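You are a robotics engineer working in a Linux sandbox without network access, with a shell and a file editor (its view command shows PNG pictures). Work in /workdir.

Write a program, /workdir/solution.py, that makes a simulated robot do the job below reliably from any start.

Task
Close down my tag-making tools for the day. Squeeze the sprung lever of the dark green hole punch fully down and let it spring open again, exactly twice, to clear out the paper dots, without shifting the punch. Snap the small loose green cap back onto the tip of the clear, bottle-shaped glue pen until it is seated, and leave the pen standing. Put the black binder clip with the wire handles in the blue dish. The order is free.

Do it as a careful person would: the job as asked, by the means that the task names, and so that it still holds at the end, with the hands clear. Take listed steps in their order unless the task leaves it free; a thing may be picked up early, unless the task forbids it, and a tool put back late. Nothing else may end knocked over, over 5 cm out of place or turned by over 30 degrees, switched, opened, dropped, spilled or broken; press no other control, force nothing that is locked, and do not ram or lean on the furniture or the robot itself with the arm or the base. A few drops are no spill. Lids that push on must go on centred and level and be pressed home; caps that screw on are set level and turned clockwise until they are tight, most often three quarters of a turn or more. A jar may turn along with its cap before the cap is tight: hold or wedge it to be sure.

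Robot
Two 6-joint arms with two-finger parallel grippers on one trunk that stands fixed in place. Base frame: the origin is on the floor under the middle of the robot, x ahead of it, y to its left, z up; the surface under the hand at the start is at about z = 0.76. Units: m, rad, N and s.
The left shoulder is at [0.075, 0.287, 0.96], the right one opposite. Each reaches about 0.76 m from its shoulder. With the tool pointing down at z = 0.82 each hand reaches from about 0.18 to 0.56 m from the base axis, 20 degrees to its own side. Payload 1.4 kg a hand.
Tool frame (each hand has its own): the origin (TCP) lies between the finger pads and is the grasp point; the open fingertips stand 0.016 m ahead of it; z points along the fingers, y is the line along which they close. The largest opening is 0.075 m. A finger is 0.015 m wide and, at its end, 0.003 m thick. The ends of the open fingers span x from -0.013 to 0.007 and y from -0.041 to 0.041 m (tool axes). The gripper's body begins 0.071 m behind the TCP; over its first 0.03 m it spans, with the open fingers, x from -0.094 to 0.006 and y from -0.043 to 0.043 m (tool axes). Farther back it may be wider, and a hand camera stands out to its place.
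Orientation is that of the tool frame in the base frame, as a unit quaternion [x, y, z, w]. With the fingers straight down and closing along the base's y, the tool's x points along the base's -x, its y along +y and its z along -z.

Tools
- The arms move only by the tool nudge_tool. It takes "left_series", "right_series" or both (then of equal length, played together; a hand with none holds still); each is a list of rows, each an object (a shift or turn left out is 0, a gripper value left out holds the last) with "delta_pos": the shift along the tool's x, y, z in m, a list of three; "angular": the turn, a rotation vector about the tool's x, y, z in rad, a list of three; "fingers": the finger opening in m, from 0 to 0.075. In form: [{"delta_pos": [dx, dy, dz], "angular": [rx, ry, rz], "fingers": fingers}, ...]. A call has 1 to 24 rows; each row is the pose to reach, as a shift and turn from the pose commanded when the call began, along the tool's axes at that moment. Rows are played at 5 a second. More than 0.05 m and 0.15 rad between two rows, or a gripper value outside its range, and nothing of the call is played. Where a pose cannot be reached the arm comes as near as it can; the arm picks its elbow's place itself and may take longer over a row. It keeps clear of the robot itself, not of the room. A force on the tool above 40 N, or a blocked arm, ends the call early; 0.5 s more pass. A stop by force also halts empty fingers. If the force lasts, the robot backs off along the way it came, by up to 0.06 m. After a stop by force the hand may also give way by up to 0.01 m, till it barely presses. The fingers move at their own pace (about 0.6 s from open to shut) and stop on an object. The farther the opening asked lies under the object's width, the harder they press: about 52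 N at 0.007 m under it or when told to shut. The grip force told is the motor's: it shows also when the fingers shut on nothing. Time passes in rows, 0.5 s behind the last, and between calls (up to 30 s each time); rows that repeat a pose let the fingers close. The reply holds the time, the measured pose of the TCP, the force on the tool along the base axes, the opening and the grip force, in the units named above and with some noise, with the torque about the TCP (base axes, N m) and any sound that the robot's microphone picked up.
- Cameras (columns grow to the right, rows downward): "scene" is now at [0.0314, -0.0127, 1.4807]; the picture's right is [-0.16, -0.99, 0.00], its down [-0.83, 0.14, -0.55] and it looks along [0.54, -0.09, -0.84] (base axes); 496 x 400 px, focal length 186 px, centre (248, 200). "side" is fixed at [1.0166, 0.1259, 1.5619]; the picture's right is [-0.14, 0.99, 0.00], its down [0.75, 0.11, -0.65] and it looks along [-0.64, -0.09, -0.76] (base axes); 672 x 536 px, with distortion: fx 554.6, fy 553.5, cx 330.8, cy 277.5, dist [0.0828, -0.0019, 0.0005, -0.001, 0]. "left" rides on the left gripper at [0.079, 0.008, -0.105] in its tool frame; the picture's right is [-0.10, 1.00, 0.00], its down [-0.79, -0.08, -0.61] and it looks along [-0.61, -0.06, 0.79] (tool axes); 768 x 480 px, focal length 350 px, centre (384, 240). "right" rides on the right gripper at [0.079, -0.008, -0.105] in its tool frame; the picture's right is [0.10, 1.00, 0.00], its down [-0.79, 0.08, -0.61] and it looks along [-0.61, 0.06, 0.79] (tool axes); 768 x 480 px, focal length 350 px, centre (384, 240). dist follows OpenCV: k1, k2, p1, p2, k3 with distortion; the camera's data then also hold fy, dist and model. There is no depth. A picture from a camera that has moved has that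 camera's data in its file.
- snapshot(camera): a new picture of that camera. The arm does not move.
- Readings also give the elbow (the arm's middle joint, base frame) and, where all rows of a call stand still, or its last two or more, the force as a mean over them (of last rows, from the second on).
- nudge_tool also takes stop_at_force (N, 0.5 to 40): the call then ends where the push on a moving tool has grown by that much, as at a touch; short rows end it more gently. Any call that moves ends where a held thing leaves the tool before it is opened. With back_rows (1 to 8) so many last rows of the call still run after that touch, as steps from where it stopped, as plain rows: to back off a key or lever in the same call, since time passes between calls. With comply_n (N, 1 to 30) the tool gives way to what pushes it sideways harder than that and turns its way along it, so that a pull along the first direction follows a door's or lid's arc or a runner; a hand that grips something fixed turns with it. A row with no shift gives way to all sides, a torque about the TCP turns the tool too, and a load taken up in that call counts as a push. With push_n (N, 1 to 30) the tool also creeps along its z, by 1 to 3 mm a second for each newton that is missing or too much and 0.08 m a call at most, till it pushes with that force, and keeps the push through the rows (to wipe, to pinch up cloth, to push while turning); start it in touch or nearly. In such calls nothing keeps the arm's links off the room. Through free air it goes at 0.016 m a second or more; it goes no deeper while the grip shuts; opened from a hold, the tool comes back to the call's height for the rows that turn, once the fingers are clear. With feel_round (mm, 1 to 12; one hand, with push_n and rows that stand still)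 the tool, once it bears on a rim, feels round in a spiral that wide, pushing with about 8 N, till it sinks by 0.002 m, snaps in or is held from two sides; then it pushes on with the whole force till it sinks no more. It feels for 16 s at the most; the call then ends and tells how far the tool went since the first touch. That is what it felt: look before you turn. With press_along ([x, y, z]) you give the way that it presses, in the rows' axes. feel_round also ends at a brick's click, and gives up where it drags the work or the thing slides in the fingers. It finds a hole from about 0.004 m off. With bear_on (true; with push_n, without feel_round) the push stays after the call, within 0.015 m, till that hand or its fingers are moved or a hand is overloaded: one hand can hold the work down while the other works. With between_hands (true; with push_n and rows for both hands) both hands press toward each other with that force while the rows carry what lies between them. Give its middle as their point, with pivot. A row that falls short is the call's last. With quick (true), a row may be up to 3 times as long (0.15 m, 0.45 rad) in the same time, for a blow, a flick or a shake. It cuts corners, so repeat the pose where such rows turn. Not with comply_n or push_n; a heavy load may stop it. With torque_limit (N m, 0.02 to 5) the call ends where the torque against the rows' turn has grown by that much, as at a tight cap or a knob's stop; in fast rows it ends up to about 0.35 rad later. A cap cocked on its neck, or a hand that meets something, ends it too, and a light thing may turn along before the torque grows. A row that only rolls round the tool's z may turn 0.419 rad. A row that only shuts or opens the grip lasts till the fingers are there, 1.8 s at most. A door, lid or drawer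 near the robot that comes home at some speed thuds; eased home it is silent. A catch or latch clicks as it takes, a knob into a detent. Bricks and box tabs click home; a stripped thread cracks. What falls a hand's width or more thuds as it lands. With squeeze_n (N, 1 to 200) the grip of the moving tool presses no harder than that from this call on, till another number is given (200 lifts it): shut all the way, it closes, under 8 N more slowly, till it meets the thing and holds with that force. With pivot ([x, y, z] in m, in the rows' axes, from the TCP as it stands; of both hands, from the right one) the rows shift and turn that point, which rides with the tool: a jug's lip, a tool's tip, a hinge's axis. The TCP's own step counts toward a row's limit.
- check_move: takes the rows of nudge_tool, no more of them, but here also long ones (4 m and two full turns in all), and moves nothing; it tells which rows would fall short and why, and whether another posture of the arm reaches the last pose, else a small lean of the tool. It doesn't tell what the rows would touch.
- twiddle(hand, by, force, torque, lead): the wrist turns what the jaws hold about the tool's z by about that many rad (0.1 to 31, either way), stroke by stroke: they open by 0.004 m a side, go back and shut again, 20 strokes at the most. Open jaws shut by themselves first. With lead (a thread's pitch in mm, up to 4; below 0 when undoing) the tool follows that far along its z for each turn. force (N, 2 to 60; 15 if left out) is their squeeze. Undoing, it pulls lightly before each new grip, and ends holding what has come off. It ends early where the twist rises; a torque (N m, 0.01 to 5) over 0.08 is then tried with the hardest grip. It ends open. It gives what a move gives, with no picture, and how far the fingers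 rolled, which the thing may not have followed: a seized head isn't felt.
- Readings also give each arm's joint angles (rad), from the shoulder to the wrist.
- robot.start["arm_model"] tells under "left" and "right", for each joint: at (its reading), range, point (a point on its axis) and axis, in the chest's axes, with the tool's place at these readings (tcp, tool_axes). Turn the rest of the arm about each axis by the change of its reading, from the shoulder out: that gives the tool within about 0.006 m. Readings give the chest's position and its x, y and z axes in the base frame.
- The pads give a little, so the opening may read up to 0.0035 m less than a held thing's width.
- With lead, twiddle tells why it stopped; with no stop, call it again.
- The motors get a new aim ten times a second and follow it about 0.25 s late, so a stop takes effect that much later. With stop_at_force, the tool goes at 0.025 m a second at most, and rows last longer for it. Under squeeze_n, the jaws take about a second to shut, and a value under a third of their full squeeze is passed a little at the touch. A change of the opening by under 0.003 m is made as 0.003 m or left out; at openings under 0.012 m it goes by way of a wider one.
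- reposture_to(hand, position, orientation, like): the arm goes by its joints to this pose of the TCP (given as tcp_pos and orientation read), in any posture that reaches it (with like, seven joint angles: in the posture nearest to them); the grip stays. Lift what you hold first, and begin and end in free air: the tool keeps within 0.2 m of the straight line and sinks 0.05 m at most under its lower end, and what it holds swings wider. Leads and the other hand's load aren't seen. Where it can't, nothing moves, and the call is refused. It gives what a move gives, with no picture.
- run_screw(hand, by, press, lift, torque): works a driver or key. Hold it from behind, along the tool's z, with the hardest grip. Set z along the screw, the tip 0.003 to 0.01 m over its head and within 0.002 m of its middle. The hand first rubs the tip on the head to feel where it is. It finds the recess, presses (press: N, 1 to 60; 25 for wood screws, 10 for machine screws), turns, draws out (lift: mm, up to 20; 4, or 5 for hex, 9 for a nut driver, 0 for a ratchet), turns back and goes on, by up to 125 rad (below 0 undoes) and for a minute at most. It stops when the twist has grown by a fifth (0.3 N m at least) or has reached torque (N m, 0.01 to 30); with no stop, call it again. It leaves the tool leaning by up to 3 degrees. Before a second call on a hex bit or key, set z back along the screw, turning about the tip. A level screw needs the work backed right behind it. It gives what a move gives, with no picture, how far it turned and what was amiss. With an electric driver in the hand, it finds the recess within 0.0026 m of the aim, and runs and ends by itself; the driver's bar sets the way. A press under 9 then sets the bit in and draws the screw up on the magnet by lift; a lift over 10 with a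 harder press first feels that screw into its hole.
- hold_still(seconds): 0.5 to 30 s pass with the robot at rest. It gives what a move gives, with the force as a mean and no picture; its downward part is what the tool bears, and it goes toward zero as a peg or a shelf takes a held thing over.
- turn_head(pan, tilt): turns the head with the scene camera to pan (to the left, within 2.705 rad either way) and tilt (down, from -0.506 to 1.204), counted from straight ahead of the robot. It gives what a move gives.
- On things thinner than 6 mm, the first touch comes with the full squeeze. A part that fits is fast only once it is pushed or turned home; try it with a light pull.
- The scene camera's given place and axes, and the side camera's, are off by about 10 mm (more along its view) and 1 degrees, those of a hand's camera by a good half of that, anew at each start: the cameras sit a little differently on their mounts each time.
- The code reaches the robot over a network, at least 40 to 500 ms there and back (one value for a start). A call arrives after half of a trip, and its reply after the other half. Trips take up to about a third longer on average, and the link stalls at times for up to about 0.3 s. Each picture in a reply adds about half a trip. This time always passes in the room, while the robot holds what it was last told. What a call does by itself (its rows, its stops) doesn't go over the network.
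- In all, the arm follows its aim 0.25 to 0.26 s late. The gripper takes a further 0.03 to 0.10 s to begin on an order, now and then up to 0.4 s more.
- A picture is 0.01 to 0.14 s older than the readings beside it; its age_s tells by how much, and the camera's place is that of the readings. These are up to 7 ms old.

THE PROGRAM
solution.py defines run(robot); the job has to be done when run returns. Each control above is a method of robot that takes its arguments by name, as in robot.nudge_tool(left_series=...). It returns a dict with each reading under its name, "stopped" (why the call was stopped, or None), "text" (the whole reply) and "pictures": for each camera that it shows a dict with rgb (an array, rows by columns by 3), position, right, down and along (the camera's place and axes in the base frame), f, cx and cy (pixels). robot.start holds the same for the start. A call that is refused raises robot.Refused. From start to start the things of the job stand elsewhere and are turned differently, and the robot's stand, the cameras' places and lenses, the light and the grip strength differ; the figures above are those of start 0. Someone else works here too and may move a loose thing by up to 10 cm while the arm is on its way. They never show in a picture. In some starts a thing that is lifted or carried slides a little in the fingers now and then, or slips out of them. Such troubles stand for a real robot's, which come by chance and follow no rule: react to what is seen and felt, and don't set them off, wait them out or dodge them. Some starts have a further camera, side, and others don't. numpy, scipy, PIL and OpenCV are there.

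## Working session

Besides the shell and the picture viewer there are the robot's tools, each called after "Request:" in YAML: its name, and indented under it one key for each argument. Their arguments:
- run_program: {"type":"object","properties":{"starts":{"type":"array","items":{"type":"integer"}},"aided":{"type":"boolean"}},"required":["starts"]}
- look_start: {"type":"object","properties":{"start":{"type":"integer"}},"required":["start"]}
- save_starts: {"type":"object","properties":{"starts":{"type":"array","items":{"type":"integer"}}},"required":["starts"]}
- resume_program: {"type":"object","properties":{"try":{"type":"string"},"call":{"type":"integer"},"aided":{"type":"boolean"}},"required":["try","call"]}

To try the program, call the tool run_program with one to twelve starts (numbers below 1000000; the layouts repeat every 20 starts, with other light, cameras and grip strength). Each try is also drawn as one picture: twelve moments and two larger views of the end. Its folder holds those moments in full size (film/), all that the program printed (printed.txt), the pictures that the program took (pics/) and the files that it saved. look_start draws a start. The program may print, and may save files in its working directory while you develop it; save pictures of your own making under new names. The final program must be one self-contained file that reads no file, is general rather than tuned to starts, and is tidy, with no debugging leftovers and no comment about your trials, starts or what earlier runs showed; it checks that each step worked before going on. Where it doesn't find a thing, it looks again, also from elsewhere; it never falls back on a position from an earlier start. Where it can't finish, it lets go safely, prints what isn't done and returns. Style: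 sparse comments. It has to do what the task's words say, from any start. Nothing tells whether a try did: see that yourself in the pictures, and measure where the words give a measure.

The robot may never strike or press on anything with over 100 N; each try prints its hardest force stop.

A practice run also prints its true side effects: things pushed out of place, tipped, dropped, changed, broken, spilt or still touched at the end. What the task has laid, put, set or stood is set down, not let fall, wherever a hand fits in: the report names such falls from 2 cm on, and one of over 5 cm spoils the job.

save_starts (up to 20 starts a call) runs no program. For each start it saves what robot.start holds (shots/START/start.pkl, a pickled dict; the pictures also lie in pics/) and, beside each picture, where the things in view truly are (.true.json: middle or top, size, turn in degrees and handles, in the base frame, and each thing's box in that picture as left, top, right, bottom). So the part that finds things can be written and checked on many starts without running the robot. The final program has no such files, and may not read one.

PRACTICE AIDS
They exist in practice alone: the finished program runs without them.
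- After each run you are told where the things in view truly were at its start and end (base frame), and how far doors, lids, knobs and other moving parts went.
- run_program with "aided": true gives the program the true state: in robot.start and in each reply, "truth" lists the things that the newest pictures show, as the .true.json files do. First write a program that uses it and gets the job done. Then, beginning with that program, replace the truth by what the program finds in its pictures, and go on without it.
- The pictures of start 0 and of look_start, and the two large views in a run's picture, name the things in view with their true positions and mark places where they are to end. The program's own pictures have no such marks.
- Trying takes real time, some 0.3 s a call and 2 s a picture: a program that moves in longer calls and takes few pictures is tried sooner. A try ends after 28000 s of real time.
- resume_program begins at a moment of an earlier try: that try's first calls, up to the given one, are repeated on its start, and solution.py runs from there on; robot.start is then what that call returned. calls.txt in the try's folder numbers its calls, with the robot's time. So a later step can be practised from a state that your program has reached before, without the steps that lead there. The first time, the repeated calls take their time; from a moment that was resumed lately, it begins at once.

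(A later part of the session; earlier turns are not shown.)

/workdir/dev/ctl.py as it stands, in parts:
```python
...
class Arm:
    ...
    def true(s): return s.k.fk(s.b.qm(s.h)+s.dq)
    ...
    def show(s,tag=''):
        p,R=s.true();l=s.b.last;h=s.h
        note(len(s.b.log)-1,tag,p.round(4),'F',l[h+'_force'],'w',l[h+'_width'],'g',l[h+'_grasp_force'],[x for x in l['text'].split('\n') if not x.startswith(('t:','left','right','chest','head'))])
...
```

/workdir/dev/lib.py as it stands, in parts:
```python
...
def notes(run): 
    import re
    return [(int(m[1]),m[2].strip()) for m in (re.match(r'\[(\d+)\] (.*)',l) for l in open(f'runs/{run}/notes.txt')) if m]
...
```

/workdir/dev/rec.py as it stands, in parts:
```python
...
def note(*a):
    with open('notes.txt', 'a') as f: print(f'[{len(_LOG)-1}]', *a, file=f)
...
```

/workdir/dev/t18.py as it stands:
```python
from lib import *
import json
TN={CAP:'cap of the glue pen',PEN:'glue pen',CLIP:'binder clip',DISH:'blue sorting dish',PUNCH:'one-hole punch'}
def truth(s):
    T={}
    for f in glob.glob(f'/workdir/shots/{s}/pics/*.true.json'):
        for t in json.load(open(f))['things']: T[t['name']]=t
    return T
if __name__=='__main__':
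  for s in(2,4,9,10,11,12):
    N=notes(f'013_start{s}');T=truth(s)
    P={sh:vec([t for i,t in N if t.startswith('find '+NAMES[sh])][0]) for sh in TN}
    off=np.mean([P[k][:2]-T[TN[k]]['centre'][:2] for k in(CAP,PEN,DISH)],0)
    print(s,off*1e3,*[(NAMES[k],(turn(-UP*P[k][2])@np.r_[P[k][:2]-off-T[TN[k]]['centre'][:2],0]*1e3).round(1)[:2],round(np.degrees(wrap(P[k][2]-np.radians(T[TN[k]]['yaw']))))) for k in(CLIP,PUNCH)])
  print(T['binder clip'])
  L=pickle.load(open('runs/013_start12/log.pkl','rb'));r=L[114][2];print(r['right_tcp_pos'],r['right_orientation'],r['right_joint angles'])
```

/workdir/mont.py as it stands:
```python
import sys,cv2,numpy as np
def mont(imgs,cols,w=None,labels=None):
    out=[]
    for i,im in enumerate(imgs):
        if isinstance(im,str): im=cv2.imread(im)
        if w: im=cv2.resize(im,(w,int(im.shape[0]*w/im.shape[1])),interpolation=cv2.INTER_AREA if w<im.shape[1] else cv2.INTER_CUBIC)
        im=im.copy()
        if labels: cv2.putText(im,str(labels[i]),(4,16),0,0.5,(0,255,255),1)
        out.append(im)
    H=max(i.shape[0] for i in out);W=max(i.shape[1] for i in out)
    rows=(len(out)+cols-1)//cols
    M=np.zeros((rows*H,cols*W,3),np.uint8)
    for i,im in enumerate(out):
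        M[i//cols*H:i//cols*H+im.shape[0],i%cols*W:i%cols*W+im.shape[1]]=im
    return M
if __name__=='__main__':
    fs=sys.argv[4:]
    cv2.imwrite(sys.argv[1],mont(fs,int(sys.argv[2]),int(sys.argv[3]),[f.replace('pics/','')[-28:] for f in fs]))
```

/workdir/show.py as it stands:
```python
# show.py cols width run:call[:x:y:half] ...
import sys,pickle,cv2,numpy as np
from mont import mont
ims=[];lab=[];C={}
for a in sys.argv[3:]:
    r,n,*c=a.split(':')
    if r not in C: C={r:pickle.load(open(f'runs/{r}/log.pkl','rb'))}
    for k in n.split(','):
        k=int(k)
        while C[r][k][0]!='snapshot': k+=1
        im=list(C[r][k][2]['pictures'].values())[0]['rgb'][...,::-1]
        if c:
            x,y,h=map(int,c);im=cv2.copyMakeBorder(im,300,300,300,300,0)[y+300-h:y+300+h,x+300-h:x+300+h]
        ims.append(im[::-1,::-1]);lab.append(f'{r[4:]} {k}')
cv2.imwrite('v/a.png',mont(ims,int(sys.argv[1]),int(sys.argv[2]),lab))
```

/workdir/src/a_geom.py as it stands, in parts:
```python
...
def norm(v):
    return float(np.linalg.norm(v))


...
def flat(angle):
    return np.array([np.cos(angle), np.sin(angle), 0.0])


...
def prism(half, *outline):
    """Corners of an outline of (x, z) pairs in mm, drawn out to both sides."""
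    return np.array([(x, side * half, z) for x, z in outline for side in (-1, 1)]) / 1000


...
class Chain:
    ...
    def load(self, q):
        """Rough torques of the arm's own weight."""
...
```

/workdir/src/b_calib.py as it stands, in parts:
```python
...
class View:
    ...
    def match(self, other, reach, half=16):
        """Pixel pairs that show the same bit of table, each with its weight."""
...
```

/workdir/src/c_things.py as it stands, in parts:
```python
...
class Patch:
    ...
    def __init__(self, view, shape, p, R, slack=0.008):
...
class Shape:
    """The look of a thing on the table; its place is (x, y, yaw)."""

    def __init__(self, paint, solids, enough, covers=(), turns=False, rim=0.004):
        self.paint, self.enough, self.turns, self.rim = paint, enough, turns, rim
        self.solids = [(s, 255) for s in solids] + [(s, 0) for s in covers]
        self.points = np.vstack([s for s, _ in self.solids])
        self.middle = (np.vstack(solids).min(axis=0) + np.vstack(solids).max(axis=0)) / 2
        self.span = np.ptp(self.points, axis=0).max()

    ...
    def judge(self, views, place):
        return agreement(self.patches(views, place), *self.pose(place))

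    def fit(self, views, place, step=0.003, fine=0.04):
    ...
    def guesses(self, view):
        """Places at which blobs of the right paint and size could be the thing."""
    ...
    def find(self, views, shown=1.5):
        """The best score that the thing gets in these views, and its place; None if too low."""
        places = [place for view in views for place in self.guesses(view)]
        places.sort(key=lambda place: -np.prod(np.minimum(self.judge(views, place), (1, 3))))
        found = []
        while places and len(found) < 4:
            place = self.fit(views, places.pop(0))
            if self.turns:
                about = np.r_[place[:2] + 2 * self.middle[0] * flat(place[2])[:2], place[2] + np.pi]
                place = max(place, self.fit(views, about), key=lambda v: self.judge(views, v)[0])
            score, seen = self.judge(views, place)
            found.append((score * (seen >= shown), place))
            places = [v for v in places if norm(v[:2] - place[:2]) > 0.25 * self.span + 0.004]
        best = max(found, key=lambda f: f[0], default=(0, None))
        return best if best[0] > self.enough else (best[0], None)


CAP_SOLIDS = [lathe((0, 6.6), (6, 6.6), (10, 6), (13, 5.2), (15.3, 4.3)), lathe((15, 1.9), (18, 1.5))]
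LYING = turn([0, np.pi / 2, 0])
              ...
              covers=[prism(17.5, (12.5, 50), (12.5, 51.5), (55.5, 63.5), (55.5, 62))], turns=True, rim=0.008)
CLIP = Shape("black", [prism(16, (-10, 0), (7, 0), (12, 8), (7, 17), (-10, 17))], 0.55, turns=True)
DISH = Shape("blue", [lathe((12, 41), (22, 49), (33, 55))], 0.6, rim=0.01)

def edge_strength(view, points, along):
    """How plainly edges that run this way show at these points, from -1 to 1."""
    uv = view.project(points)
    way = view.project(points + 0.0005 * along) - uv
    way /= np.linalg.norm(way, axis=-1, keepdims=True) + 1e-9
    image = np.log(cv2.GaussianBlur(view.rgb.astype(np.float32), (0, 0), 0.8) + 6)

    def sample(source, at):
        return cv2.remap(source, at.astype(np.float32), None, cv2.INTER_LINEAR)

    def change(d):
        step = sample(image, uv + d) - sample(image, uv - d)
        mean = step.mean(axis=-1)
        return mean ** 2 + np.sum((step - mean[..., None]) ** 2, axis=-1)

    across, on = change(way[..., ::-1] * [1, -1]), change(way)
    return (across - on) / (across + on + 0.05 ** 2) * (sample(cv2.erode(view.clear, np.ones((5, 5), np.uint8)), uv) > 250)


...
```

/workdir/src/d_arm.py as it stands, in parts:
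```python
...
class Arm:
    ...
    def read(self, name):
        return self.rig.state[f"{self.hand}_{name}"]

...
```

View /workdir/start0/pics/000_side.png

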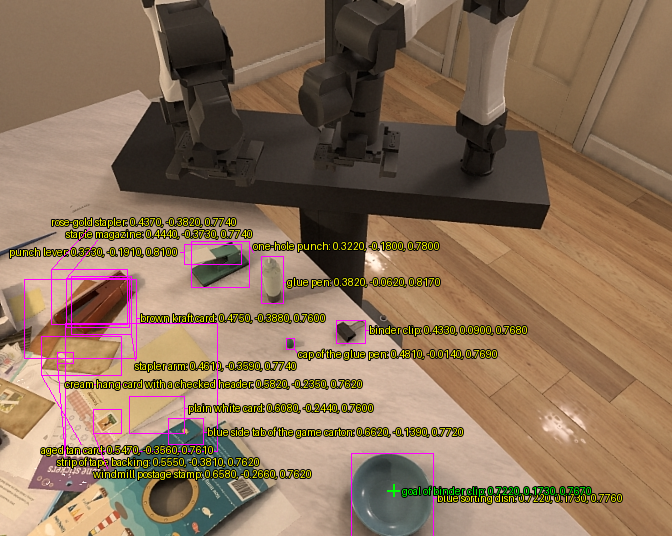

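```bash
cd /workdir && python3 - <<'E'
import json,glob
for s in range(20):
    T={}
    for f in glob.glob(f'shots/{s}/pics/*.true.json')+glob.glob(f'shots/{s+20}/pics/*.true.json'):
        for t in json.load(open(f))['things']: T[t['name']]=t
    if s==0:
        for n,t in T.items(): print(n,t.get('centre'),t.get('size'),t.get('foot_top_z'))
    print(s,*[(k[:5],T[k]['centre'][:2]) if k in T else (k,None) for k in('glue pen','cap of the glue pen','binder clip','blue sorting dish','one-hole punch')],[ (n[:10],t['centre'][:2],t['foot_top_z'][1]) for n,t in T.items() if 'foot_top_z' in t and t['foot_top_z'][1]>0.772 and n not in ('glue pen','cap of the glue pen','binder clip','blue sorting dish','one-hole punch')])
E
```

```text
punch lever [0.333, -0.191, 0.81] None None
glue pen [0.382, -0.062, 0.817] [0.036, 0.029, 0.114] [0.76, 0.873]
binder clip [0.433, 0.09, 0.768] [0.032, 0.053, 0.017] [0.76, 0.777]
blue sorting dish [0.722, 0.173, 0.776] [0.112, 0.109, 0.033] [0.76, 0.793]
one-hole punch [0.322, -0.18, 0.78] [0.05, 0.1, 0.04] [0.76, 0.8]
cap of the glue pen [0.481, -0.014, 0.769] [0.014, 0.014, 0.019] [0.76, 0.779]
stapler arm [0.461, -0.359, 0.774] None None
staple magazine [0.444, -0.373, 0.774] None None
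rose-gold stapler [0.437, -0.382, 0.774] [0.14, 0.028, 0.029] [0.76, 0.788]
cream hang card with a checked header [0.582, -0.235, 0.762] [0.125, 0.209, 0.0] [0.761, 0.762]
brown kraft card [0.475, -0.388, 0.76] [0.105, 0.172, 0.0] [0.76, 0.76]
plain white card [0.608, -0.244, 0.76] [0.124, 0.122, 0.0] [0.76, 0.761]
aged tan card [0.547, -0.356, 0.761] [0.067, 0.108, 0.0] [0.76, 0.763]
strip of tape backing [0.555, -0.381, 0.762] None None
blue side tab of the game carton [0.662, -0.139, 0.772] None None
windmill postage stamp [0.658, -0.266, 0.762] [0.03, 0.03, 0.0] [0.762, 0.762]
strip of white gauze [0.223, -0.477, 0.761] None None
art brush [0.35, -0.612, 0.765] [0.225, 0.009, 0.01] [0.76, 0.77]
pale yellow card [0.456, -0.495, 0.76] [0.064, 0.052, 0.0] [0.76, 0.76]
cut-out tea card [0.488, -0.555, 0.764] [0.06, 0.045, 0.0] [0.764, 0.764]
open white scrap box [0.512, -0.565, 0.782] [0.11, 0.121, 0.045] [0.76, 0.805]
narrow dust flap of the white box [0.553, -0.515, 0.81] None None
piece of inked corrugated board [0.55, -0.486, 0.762] [0.049, 0.099, 0.004] [0.758, 0.766]
0 ('glue ', [0.382, -0.062]) ('cap o', [0.481, -0.014]) ('binde', [0.433, 0.09]) ('blue ', [0.722, 0.173]) ('one-h', [0.322, -0.18]) [('rose-gold ', [0.437, -0.382], 0.788), ('open white', [0.512, -0.565], 0.805)]
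1 ('glue ', [0.479, -0.064]) ('cap o', [0.481, 0.057]) ('binde', [0.483, 0.199]) ('blue ', [0.547, 0.121]) ('one-h', [0.322, -0.11]) [('rose-gold ', [0.437, -0.311], 0.788)]
2 ('glue ', [0.387, 0.057]) ('cap o', [0.445, 0.021]) ('binde', [0.5, 0.138]) ('blue ', [0.615, 0.086]) ('one-h', [0.286, -0.145]) [('rose-gold ', [0.402, -0.347], 0.788), ('open white', [0.477, -0.53], 0.805), ('cap of the', [0.574, -0.503], 0.892)]
3 ('glue ', [0.438, -0.061]) ('cap o', [0.41, -0.014]) ('binde', [0.351, 0.071]) ('blue ', [0.535, 0.25]) ('one-h', [0.251, -0.18]) [('rose-gold ', [0.366, -0.382], 0.788)]
4 ('glue ', [0.413, -0.072]) ('cap o', [0.481, 0.057]) ('binde', [0.589, 0.025]) ('blue ', [0.642, 0.354]) ('one-h', [0.322, -0.11]) [('rose-gold ', [0.437, -0.311], 0.788), ('open white', [0.512, -0.495], 0.805)]
5 ('glue ', [0.313, -0.044]) ('cap o', [0.445, 0.021]) ('binde', [0.467, 0.087]) ('blue ', [0.641, 0.234]) ('one-h', [0.286, -0.145]) [('rose-gold ', [0.402, -0.347], 0.788)]
6 ('glue ', [0.342, 0.013]) ('cap o', [0.41, -0.014]) ('binde', [0.357, 0.117]) ('blue ', [0.651, 0.216]) ('one-h', [0.251, -0.18]) [('rose-gold ', [0.366, -0.382], 0.788)]
7 ('glue ', [0.463, -0.035]) ('cap o', [0.445, 0.021]) ('binde', [0.538, 0.12]) ('blue ', [0.66, 0.204]) ('one-h', [0.286, -0.145]) [('rose-gold ', [0.402, -0.347], 0.788)]
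8 ('glue ', [0.545, -0.042]) ('cap o', [0.481, -0.014]) ('binde', [0.482, 0.156]) ('blue ', [0.629, 0.198]) ('one-h', [0.322, -0.18]) [('rose-gold ', [0.437, -0.382], 0.788), ('open white', [0.513, -0.565], 0.805)]
9 ('glue ', [0.351, 0.012]) ('cap o', [0.481, -0.014]) ('binde', [0.591, 0.062]) ('blue ', [0.639, 0.205]) ('one-h', [0.322, -0.18]) [('rose-gold ', [0.437, -0.382], 0.788), ('open white', [0.513, -0.565], 0.805)]
10 ('glue ', [0.525, 0.03]) ('cap o', [0.481, -0.014]) ('binde', [0.573, 0.057]) ('blue ', [0.595, 0.177]) ('one-h', [0.322, -0.18]) [('rose-gold ', [0.437, -0.382], 0.788), ('open white', [0.512, -0.565], 0.805)]
11 ('glue ', [0.484, -0.078]) ('cap o', [0.481, -0.014]) ('binde', [0.452, 0.066]) ('blue ', [0.532, 0.134]) ('one-h', [0.322, -0.18]) [('rose-gold ', [0.437, -0.382], 0.788)]
12 ('glue ', [0.347, -0.17]) ('cap o', [0.41, -0.014]) ('binde', [0.546, 0.045]) ('blue ', [0.537, 0.198]) ('one-h', [0.251, -0.18]) [('rose-gold ', [0.366, -0.382], 0.788)]
13 ('glue ', [0.385, -0.194]) ('cap o', [0.445, -0.049]) ('binde', [0.503, 0.149]) ('blue ', [0.643, 0.127]) ('one-h', [0.286, -0.216]) [('rose-gold ', [0.402, -0.417], 0.788)]
14 ('glue ', [0.557, 0.014]) ('cap o', [0.481, 0.057]) ('binde', [0.409, 0.108]) ('blue ', [0.566, 0.215]) ('one-h', [0.322, -0.11]) [('rose-gold ', [0.437, -0.311], 0.788), ('open white', [0.513, -0.495], 0.805)]
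15 ('glue ', [0.42, -0.022]) ('cap o', [0.55, 0.08]) ('binde', [0.451, 0.147]) ('blue ', [0.623, 0.196]) ('one-h', [0.555, -0.15]) []
16 ('glue ', [0.324, -0.02]) ('cap o', [0.445, 0.021]) ('binde', [0.575, 0.052]) ('blue ', [0.489, 0.164]) ('one-h', [0.286, -0.145]) [('rose-gold ', [0.402, -0.347], 0.788)]
17 ('glue ', [0.365, 0.067]) ('cap o', [0.445, 0.092]) ('binde', [0.644, 0.193]) ('blue ', [0.545, 0.284]) ('one-h', [0.286, -0.074]) [('rose-gold ', [0.402, -0.276], 0.788), ('open white', [0.477, -0.459], 0.805), ('cap of the', [0.574, -0.433], 0.892)]
18 ('glue ', [0.455, 0.021]) ('cap o', [0.445, 0.092]) ('binde', [0.39, 0.163]) ('blue ', [0.666, 0.378]) ('one-h', [0.286, -0.074]) [('rose-gold ', [0.402, -0.276], 0.788)]
19 ('glue ', [0.462, -0.143]) ('cap o', [0.481, -0.014]) ('binde', [0.526, 0.082]) ('blue ', [0.614, 0.159]) ('one-h', [0.322, -0.18]) [('rose-gold ', [0.437, -0.382], 0.788)]
```

```bash
cd /workdir && cp -r src src_v2 && python3 - <<'E'
import re
p='src/c_things.py';s=open(p).read()
s=s.replace('''    def __init__(self, paint, solids, enough, covers=(), turns=False, rim=0.004):
        self.paint, self.enough, self.turns, self.rim = paint, enough, turns, rim
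''','''    def __init__(self, paint, solids, enough, covers=(), turns=False, rim=0.004, detail=None):
        self.paint, self.enough, self.turns, self.rim, self.detail = paint, enough, turns, rim, detail
''')
s=s.replace('''        """The best score that the thing gets in these views, and its place; None if too low."""
        places = [place for view in views for place in self.guesses(view)]
        places.sort(key=lambda place: -np.prod(np.minimum(self.judge(views, place), (1, 3))))
        found = []
        while places and len(found) < 4:
            place = self.fit(views, places.pop(0))
            if self.turns:
                about = np.r_[place[:2] + 2 * self.middle[0] * flat(place[2])[:2], place[2] + np.pi]
                place = max(place, self.fit(views, about), key=lambda v: self.judge(views, v)[0])
            score, seen = self.judge(views, place)
            found.append((score * (seen >= shown), place))
            places = [v for v in places if norm(v[:2] - place[:2]) > 0.25 * self.span + 0.004]
        best = max(found, key=lambda f: f[0], default=(0, None))
        return best if best[0] > self.enough else (best[0], None)
''','''        """The thing's place in these views, or None."""
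        places = [place for view in views for place in self.guesses(view)]
        places.sort(key=lambda place: -np.prod(np.minimum(self.judge(views, place), (1, 3))))
        fits = []
        while places and len(fits) < 4:
            fits.append(self.fit(views, places.pop(0)))
            places = [v for v in places if norm(v[:2] - fits[-1][:2]) > 0.25 * self.span + 0.004]
        if self.turns:
            fits += [self.fit(views, v + np.r_[2 * self.middle[0] * flat(v[2])[:2], np.pi]) for v in fits]
        best = (self.enough, None)
        for place in fits:
            score, seen = self.judge(views, place)
            if self.detail:
                score += 0.3 * np.clip(self.detail(views, place) / max(seen, 1) - 0.5, -0.5, 0.5)
            note("    cand", round(score, 2), round(seen, 1), round(self.judge(views, place)[0], 2), place)  #D
            if seen >= shown and score > best[0]:
                best = (score, place)
        return best[1]
''')
# move the shape definitions to the end
i=s.index('CAP_SOLIDS =');j=s.index('def edge_strength')
defs=s[i:j].rstrip()+'\n'
defs=defs.replace('''CLIP = Shape("black", [prism(16, (-10, 0), (7, 0), (12, 8), (7, 17), (-10, 17))], 0.55, turns=True)''','''CLIP = Shape("black", [prism(15.7, (-10, 0), (-2, 0), (10.5, 5.5), (7, 13.5), (-9, 16))], 0.55, turns=True,
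             detail=wire_strength)''')
s=s[:i]+s[j:].rstrip()+'\n\n\n'+defs+'\n\n'
open(p,'w').write(s)
E
cat > dev/t20.py <<'E'
from t18 import *
import sys
for run in sys.argv[1:]:
    s=int(run.split('start')[1]);V=load(run);T=truth(s%20)
    views=[V[i] for i in V.calls[:16]]
    print(run,T['binder clip']['centre'],np.radians(T['binder clip']['yaw']+90).round(2))
    CLIP.find(views)
E
cd dev && export OMP_NUM_THREADS=1 OPENBLAS_NUM_THREADS=1 && time python3 t20.py 013_start10 013_start2 013_start4 013_start9 013_start11 013_start12 010_start1 010_start3 010_start5 010_start8 2>&1 | awk '{ if ($1=="cand" && $2<0.45) next; print }'
```

```text
013_start10 [0.573, 0.057, 0.768] 2.46
    cand 0.82 10.4 0.74 [0.581 0.033 2.46 ]
    cand 0.58 7.6 0.73 [ 0.768 -0.157  2.657]
    cand 0.58 7.6 0.73 [ 0.768 -0.156  2.66 ]
    cand 0.57 7.6 0.72 [ 0.774 -0.159  5.74 ]
    cand 0.53 10.3 0.68 [0.584 0.03  5.592]
    cand 0.58 7.6 0.73 [ 0.774 -0.159  5.768]
    cand 0.57 7.6 0.72 [ 0.774 -0.159  5.783]
    cand 0.58 7.6 0.73 [ 0.768 -0.157  8.956]
013_start2 [0.5, 0.138, 0.768] 1.88
    cand 0.96 11.0 0.81 [0.51  0.122 1.896]
    cand 0.66 7.9 0.73 [ 0.748 -0.101  2.767]
    cand 0.66 7.9 0.73 [ 0.748 -0.101  2.752]
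    cand 0.61 11.0 0.76 [0.511 0.12  5.022]
    cand 0.58 7.9 0.73 [ 0.753 -0.103  5.882]
    cand 0.58 7.9 0.73 [ 0.753 -0.102  5.902]
    cand 0.62 7.9 0.72 [ 0.748 -0.101  3.038]
013_start4 [0.589, 0.025, 0.768] -1.24
    cand 1.01 9.0 0.86 [0.59  0.039 5.039]
    cand 0.69 7.4 0.71 [ 0.783 -0.058  2.94 ]
    cand 0.68 7.4 0.71 [ 0.782 -0.058  2.925]
    cand 0.7 4.0 0.55 [ 0.528 -0.403  0.461]
    cand 0.65 8.9 0.8 [0.589 0.042 8.205]
    cand 0.56 7.3 0.71 [ 0.789 -0.06   5.942]
    cand 0.56 7.4 0.71 [ 0.79  -0.059  5.997]
    cand 0.67 4.0 0.52 [ 0.526 -0.404  3.619]
013_start9 [0.591, 0.062, 0.768] 2.27
    cand 0.98 11.7 0.83 [0.591 0.056 2.313]
    cand 0.58 7.0 0.73 [ 0.769 -0.128  2.668]
    cand 0.68 4.0 0.55 [ 0.756 -0.666  3.954]
    cand 0.58 7.0 0.73 [ 0.775 -0.129  5.757]
    cand 0.63 11.4 0.78 [0.593 0.054 5.396]
    cand 0.58 7.0 0.73 [ 0.776 -0.13   5.785]
    cand 0.66 4.0 0.54 [ 0.755 -0.664  7.126]
    cand 0.58 7.0 0.73 [ 0.769 -0.128  8.909]
013_start11 [0.452, 0.066, 0.768] -0.77
    cand 1.01 9.0 0.86 [0.459 0.079 5.513]
    cand 0.58 7.0 0.73 [ 0.797 -0.129  2.762]
    cand 0.58 7.0 0.73 [ 0.797 -0.129  2.773]
    cand 0.49 3.6 0.55 [ 0.546 -0.482  0.484]
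    cand 0.65 9.0 0.8 [0.458 0.081 8.674]
    cand 0.58 7.0 0.73 [ 0.804 -0.132  5.815]
    cand 0.58 7.0 0.73 [ 0.804 -0.131  5.869]
    cand 0.64 3.6 0.54 [ 0.547 -0.484  3.671]
013_start12 [0.546, 0.045, 0.768] -0.77
    cand 0.99 8.4 0.84 [0.535 0.056 5.526]
    cand 0.62 8.6 0.72 [ 0.707 -0.133  2.62 ]
    cand 0.62 8.6 0.72 [ 0.708 -0.133  2.611]
    cand 0.62 8.6 0.72 [ 0.708 -0.132  2.721]
    cand 0.59 8.4 0.74 [0.533 0.058 8.654]
    cand 0.56 8.7 0.71 [ 0.712 -0.135  5.767]
    cand 0.56 8.6 0.71 [ 0.712 -0.135  5.751]
    cand 0.56 8.6 0.71 [ 0.712 -0.135  5.766]
010_start1 [0.483, 0.199, 0.768] 3.79
    cand 0.95 9.0 0.8 [0.485 0.208 3.794]
    cand 0.66 7.7 0.72 [ 0.767 -0.061  2.753]
    cand 0.58 7.6 0.73 [ 0.773 -0.062  5.874]
    cand 0.63 9.0 0.78 [0.488 0.21  6.914]
    cand 0.58 7.6 0.73 [ 0.773 -0.063  5.779]
    cand 0.66 7.7 0.72 [ 0.767 -0.061  9.038]
    cand 0.49 3.1 0.52 [ 0.509 -0.398  4.926]
010_start3 [0.351, 0.071, 0.768] 0.31
    cand 1.03 6.0 0.88 [0.325 0.077 0.339]
    cand 0.65 8.5 0.71 [ 0.7   -0.114  2.657]
    cand 0.54 8.6 0.69 [ 0.706 -0.114  6.076]
    cand 0.66 6.0 0.81 [0.324 0.077 3.435]
    cand 0.55 8.6 0.7 [ 0.704 -0.116  5.789]
    cand 0.57 8.6 0.68 [ 0.702 -0.115  3.023]
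    cand 0.65 8.5 0.71 [ 0.701 -0.114  8.936]
010_start5 [0.467, 0.087, 0.768] 1.95
    cand 1.01 8.0 0.86 [0.474 0.064 1.949]
    cand 0.6 9.4 0.71 [ 0.741 -0.11   2.762]
    cand 0.61 9.1 0.71 [ 0.741 -0.111  2.722]
    cand 0.61 9.1 0.71 [ 0.741 -0.111  2.675]
    cand 0.64 8.0 0.79 [0.475 0.061 5.071]
    cand 0.56 9.2 0.71 [ 0.746 -0.113  5.768]
    cand 0.56 9.0 0.71 [ 0.747 -0.112  5.899]
    cand 0.56 9.1 0.71 [ 0.746 -0.113  5.865]
010_start8 [0.482, 0.156, 0.768] 3.25
    cand 1.03 10.0 0.88 [0.49  0.168 3.27 ]
    cand 0.58 9.0 0.72 [ 0.778 -0.117  2.844]
    cand 0.76 3.7 0.61 [ 0.56  -0.493  0.986]
    cand 0.58 9.0 0.72 [ 0.778 -0.118  2.841]
    cand 0.7 10.6 0.85 [0.494 0.169 6.414]
    cand 0.58 9.0 0.73 [ 0.785 -0.119  5.917]
    cand 0.58 9.0 0.73 [ 0.784 -0.12   5.792]
real	1m10.919s
user	1m2.499s
sys	0m4.965s
```

```bash
cd /workdir && for d in runs/010_start* runs/013_start*; do python3 - $d <<'E'
import sys,re
L=[l for l in open(sys.argv[1]+'/notes.txt')]
out=[];cur=[];th=False
for l in L+['[0] end']:
    if 'thud' in l: th=True; continue
    m=re.match(r'\[\d+\]\s+lever (\S+) (\S+) \[(.*?)\]',l)
    if m: cur.append((float(m[1]),float(m[2]),float(m[3].split(',')[2]),th)); th=False
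    elif cur: out.append(cur);cur=[]
print(sys.argv[1][5:],' || '.join(' '.join(f"{a:.1f}/{f:.0f}/{r:.0f}{'T' if t else ''}" for a,f,r,t in c[-6:])+f' n={len(c)}' for c in out))
E
done; grep -h "check binder" runs/013*/notes.txt runs/010*/notes.txt | cut -c1-70 | head -30
```

```text
010_start1 25.7/25/27 25.7/25/28 25.7/25/27 25.6/25/27 25.6/25/28 25.7/25/27 n=24 || 25.6/25/28 25.8/25/27 25.8/25/27 25.8/25/27 25.8/25/27 25.8/25/27 n=24
010_start2 16.7/21/22 19.5/23/24 23.1/25/26T 23.6/27/29 23.7/29/31 23.8/31/33 n=13 || 16.7/20/22 19.5/22/23 22.7/24/25T 23.7/26/28 23.8/28/29 23.9/30/32 n=13
010_start3 14.4/18/19 17.0/20/22 20.1/22/24 22.4/25/26T 23.0/27/30 23.3/30/32 n=12 || 14.1/19/18 17.4/20/21 19.9/23/23 22.9/25/26T 23.1/28/29 23.3/31/33 n=12
010_start4 
010_start5 24.6/27/28 24.5/28/30 24.6/29/31 24.7/30/32 24.7/30/31 24.8/31/33 n=17 || 24.3/27/28 24.5/28/29 24.6/29/30 24.8/30/30 24.8/32/32 24.9/32/33 n=16
010_start6 -0.1/5/4 n=1 || 1.9/7/8 n=1 || 4.3/9/9 n=1 || 6.4/12/11 n=1 || 9.3/13/14 n=1 || 11.3/15/16 n=1 || 13.8/18/19 n=1 || 16.5/20/21 n=1 || 18.8/22/24 22.1/24/25T n=2 || 23.5/27/30 n=1 || 23.7/29/32 n=1 || 23.9/31/34 n=1 || 0.4/4/7 n=1 || 2.3/7/7 n=1 || 4.5/9/10 n=1 || 6.9/11/12 n=1 || 9.1/13/14 n=1 || 11.5/15/16 n=1 || 13.8/18/19 n=1 || 16.4/20/22 n=1 || 19.6/21/24 22.3/24/26T n=2 || 23.7/27/32 n=1 || 23.9/29/33 n=1
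010_start7 21.9/25/26T 23.8/27/26 24.6/28/29 24.6/29/29 24.8/30/32 24.9/32/34 n=15 || 24.5/27/26 24.6/28/28 24.7/29/29 25.1/30/32 25.0/30/31 25.1/31/32 n=17
010_start8 15.8/20/20 18.4/23/23 21.9/24/26T 23.4/27/28 23.6/29/31 23.6/31/33 n=13 || 16.4/21/21 19.6/23/24 23.1/25/26T 23.4/27/29 23.5/29/30 23.7/31/34 n=13
013_start10 25.7/27/30 25.9/27/28 25.9/27/29 25.9/27/28 25.6/27/27 26.0/27/27 n=24 || 25.6/27/27 25.6/27/27 25.6/27/27 25.6/27/27 25.6/27/27 25.6/27/28 n=24
013_start11 16.3/20/22 19.3/23/24 23.0/25/27T 23.1/28/30 22.9/31/34 22.9/34/37 n=13 || 16.8/21/23 19.7/23/26T 23.2/25/27 22.8/28/30 22.9/31/34 23.2/34/37 n=13
013_start12 
013_start2 17.0/20/20 19.2/23/24 23.2/25/26T 23.4/27/28 24.1/29/30 24.2/31/33 n=13 || 22.4/24/25T 23.6/26/28 24.0/27/29 23.9/29/30 24.0/30/32 24.0/32/33 n=15
013_start4 21.9/21/26T 23.6/24/27 24.5/26/30 24.4/27/32 24.8/28/32 24.6/30/32 n=14 || 22.0/23/24 23.9/25/26T 24.3/27/29 24.8/28/31 24.4/29/32 25.1/31/35 n=14
013_start9 22.9/24/24T 24.3/26/28 24.5/27/27 24.5/28/29 24.5/30/29 24.8/31/32 n=15 || 22.2/25/25T 24.4/26/28 24.8/27/28 24.5/29/30 24.7/30/32 25.0/31/32 n=15
[90]   check binder clip 0.89 1.0 [-0.4  0.5 -5.7]
[92]   check binder clip 0.86 1.0 [-0.4  0.6  5.2]
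[87]   check binder clip 0.87 1.0 [ -0.9   1.5 -15.5]
[89]   check binder clip 0.84 1.0 [-0.9  1.5 -3. ]
[94]   check binder clip 0.81 1.0 [ -0.7   2.7 -46.6]
[96]   check binder clip 0.0 1.0 [0. 0. 0.]
[109]   check binder clip 0.82 1.0 [  0.8   1.4 -43. ]
[111]   check binder clip 0.77 1.0 [1.2 2.4 3.2]
[96]   check binder clip 0.6 1.0 [ -0.5   0.7 -16.7]
[98]   check binder clip 0.68 1.0 [ 0.2  0.3 30.5]
[89]   check binder clip 0.83 1.0 [ -0.8   1.8 -73.1]
[91]   check binder clip 0.82 1.0 [ -0.8   2.6 -83.3]
[98]   check binder clip 0.82 1.0 [-0.9  1.3 31.1]
[100]   check binder clip 0.79 1.0 [-1.3  0.8 16.7]
[101]   check binder clip 0.81 1.0 [ -1.    4.5 -10.7]
[103]   check binder clip 0.77 1.0 [-1.1  4.8 -7.6]
[89]   check binder clip 0.89 1.0 [ -1.8  -0.3 -17.3]
[91]   check binder clip 0.87 1.0 [-1.4 -0.  11.4]
[123]   check binder clip 0.61 1.0 [-0.8  2.6  2.1]
[125]   check binder clip 0.67 1.0 [ -0.7   1.6 -10.2]
[89]   check binder clip 0.82 1.0 [ -1.7   3.7 -79.5]
[91]   check binder clip 0.74 1.0 [  -1.9    4.8 -117.1]
[104]   check binder clip 0.82 1.0 [ -0.7   3.1 -56.5]
[106]   check binder clip 0.75 1.0 [  -1.4    4.2 -121.9]
[86]   check binder clip 0.86 1.0 [ -1.2  -0.1 -44.1]
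[88]   check binder clip 0.0 1.0 [0. 0. 0.]
[101]   check binder clip 0.82 1.0 [ 0.5 -0.8 41.7]
[103]   check binder clip 0.83 1.0 [ 0.3 -0.6 35. ]
[89]   check binder clip 0.86 1.0 [-1.2 -0.7 53.4]
[91]   check binder clip 0.0 1.0 [0. 0. 0.]
```

```bash
cd /workdir && python3 - <<'E'
import pickle,glob,re
a=[]
for r in ['013_start2','013_start4','013_start9','013_start11','013_start12','010_start1','010_start3','010_start5']:
    n=[int(re.match(r'\[(\d+)\]',l)[1]) for l in open(f'runs/{r}/notes.txt') if 'clip width' in l]
    if len(n)>1: a.append(f'{r}:{n[-1]+1},{n[-1]+3}:384:200:200')
import os;os.system('python3 show.py 6 260 '+' '.join(a))
E
```

```text
(no output)
```

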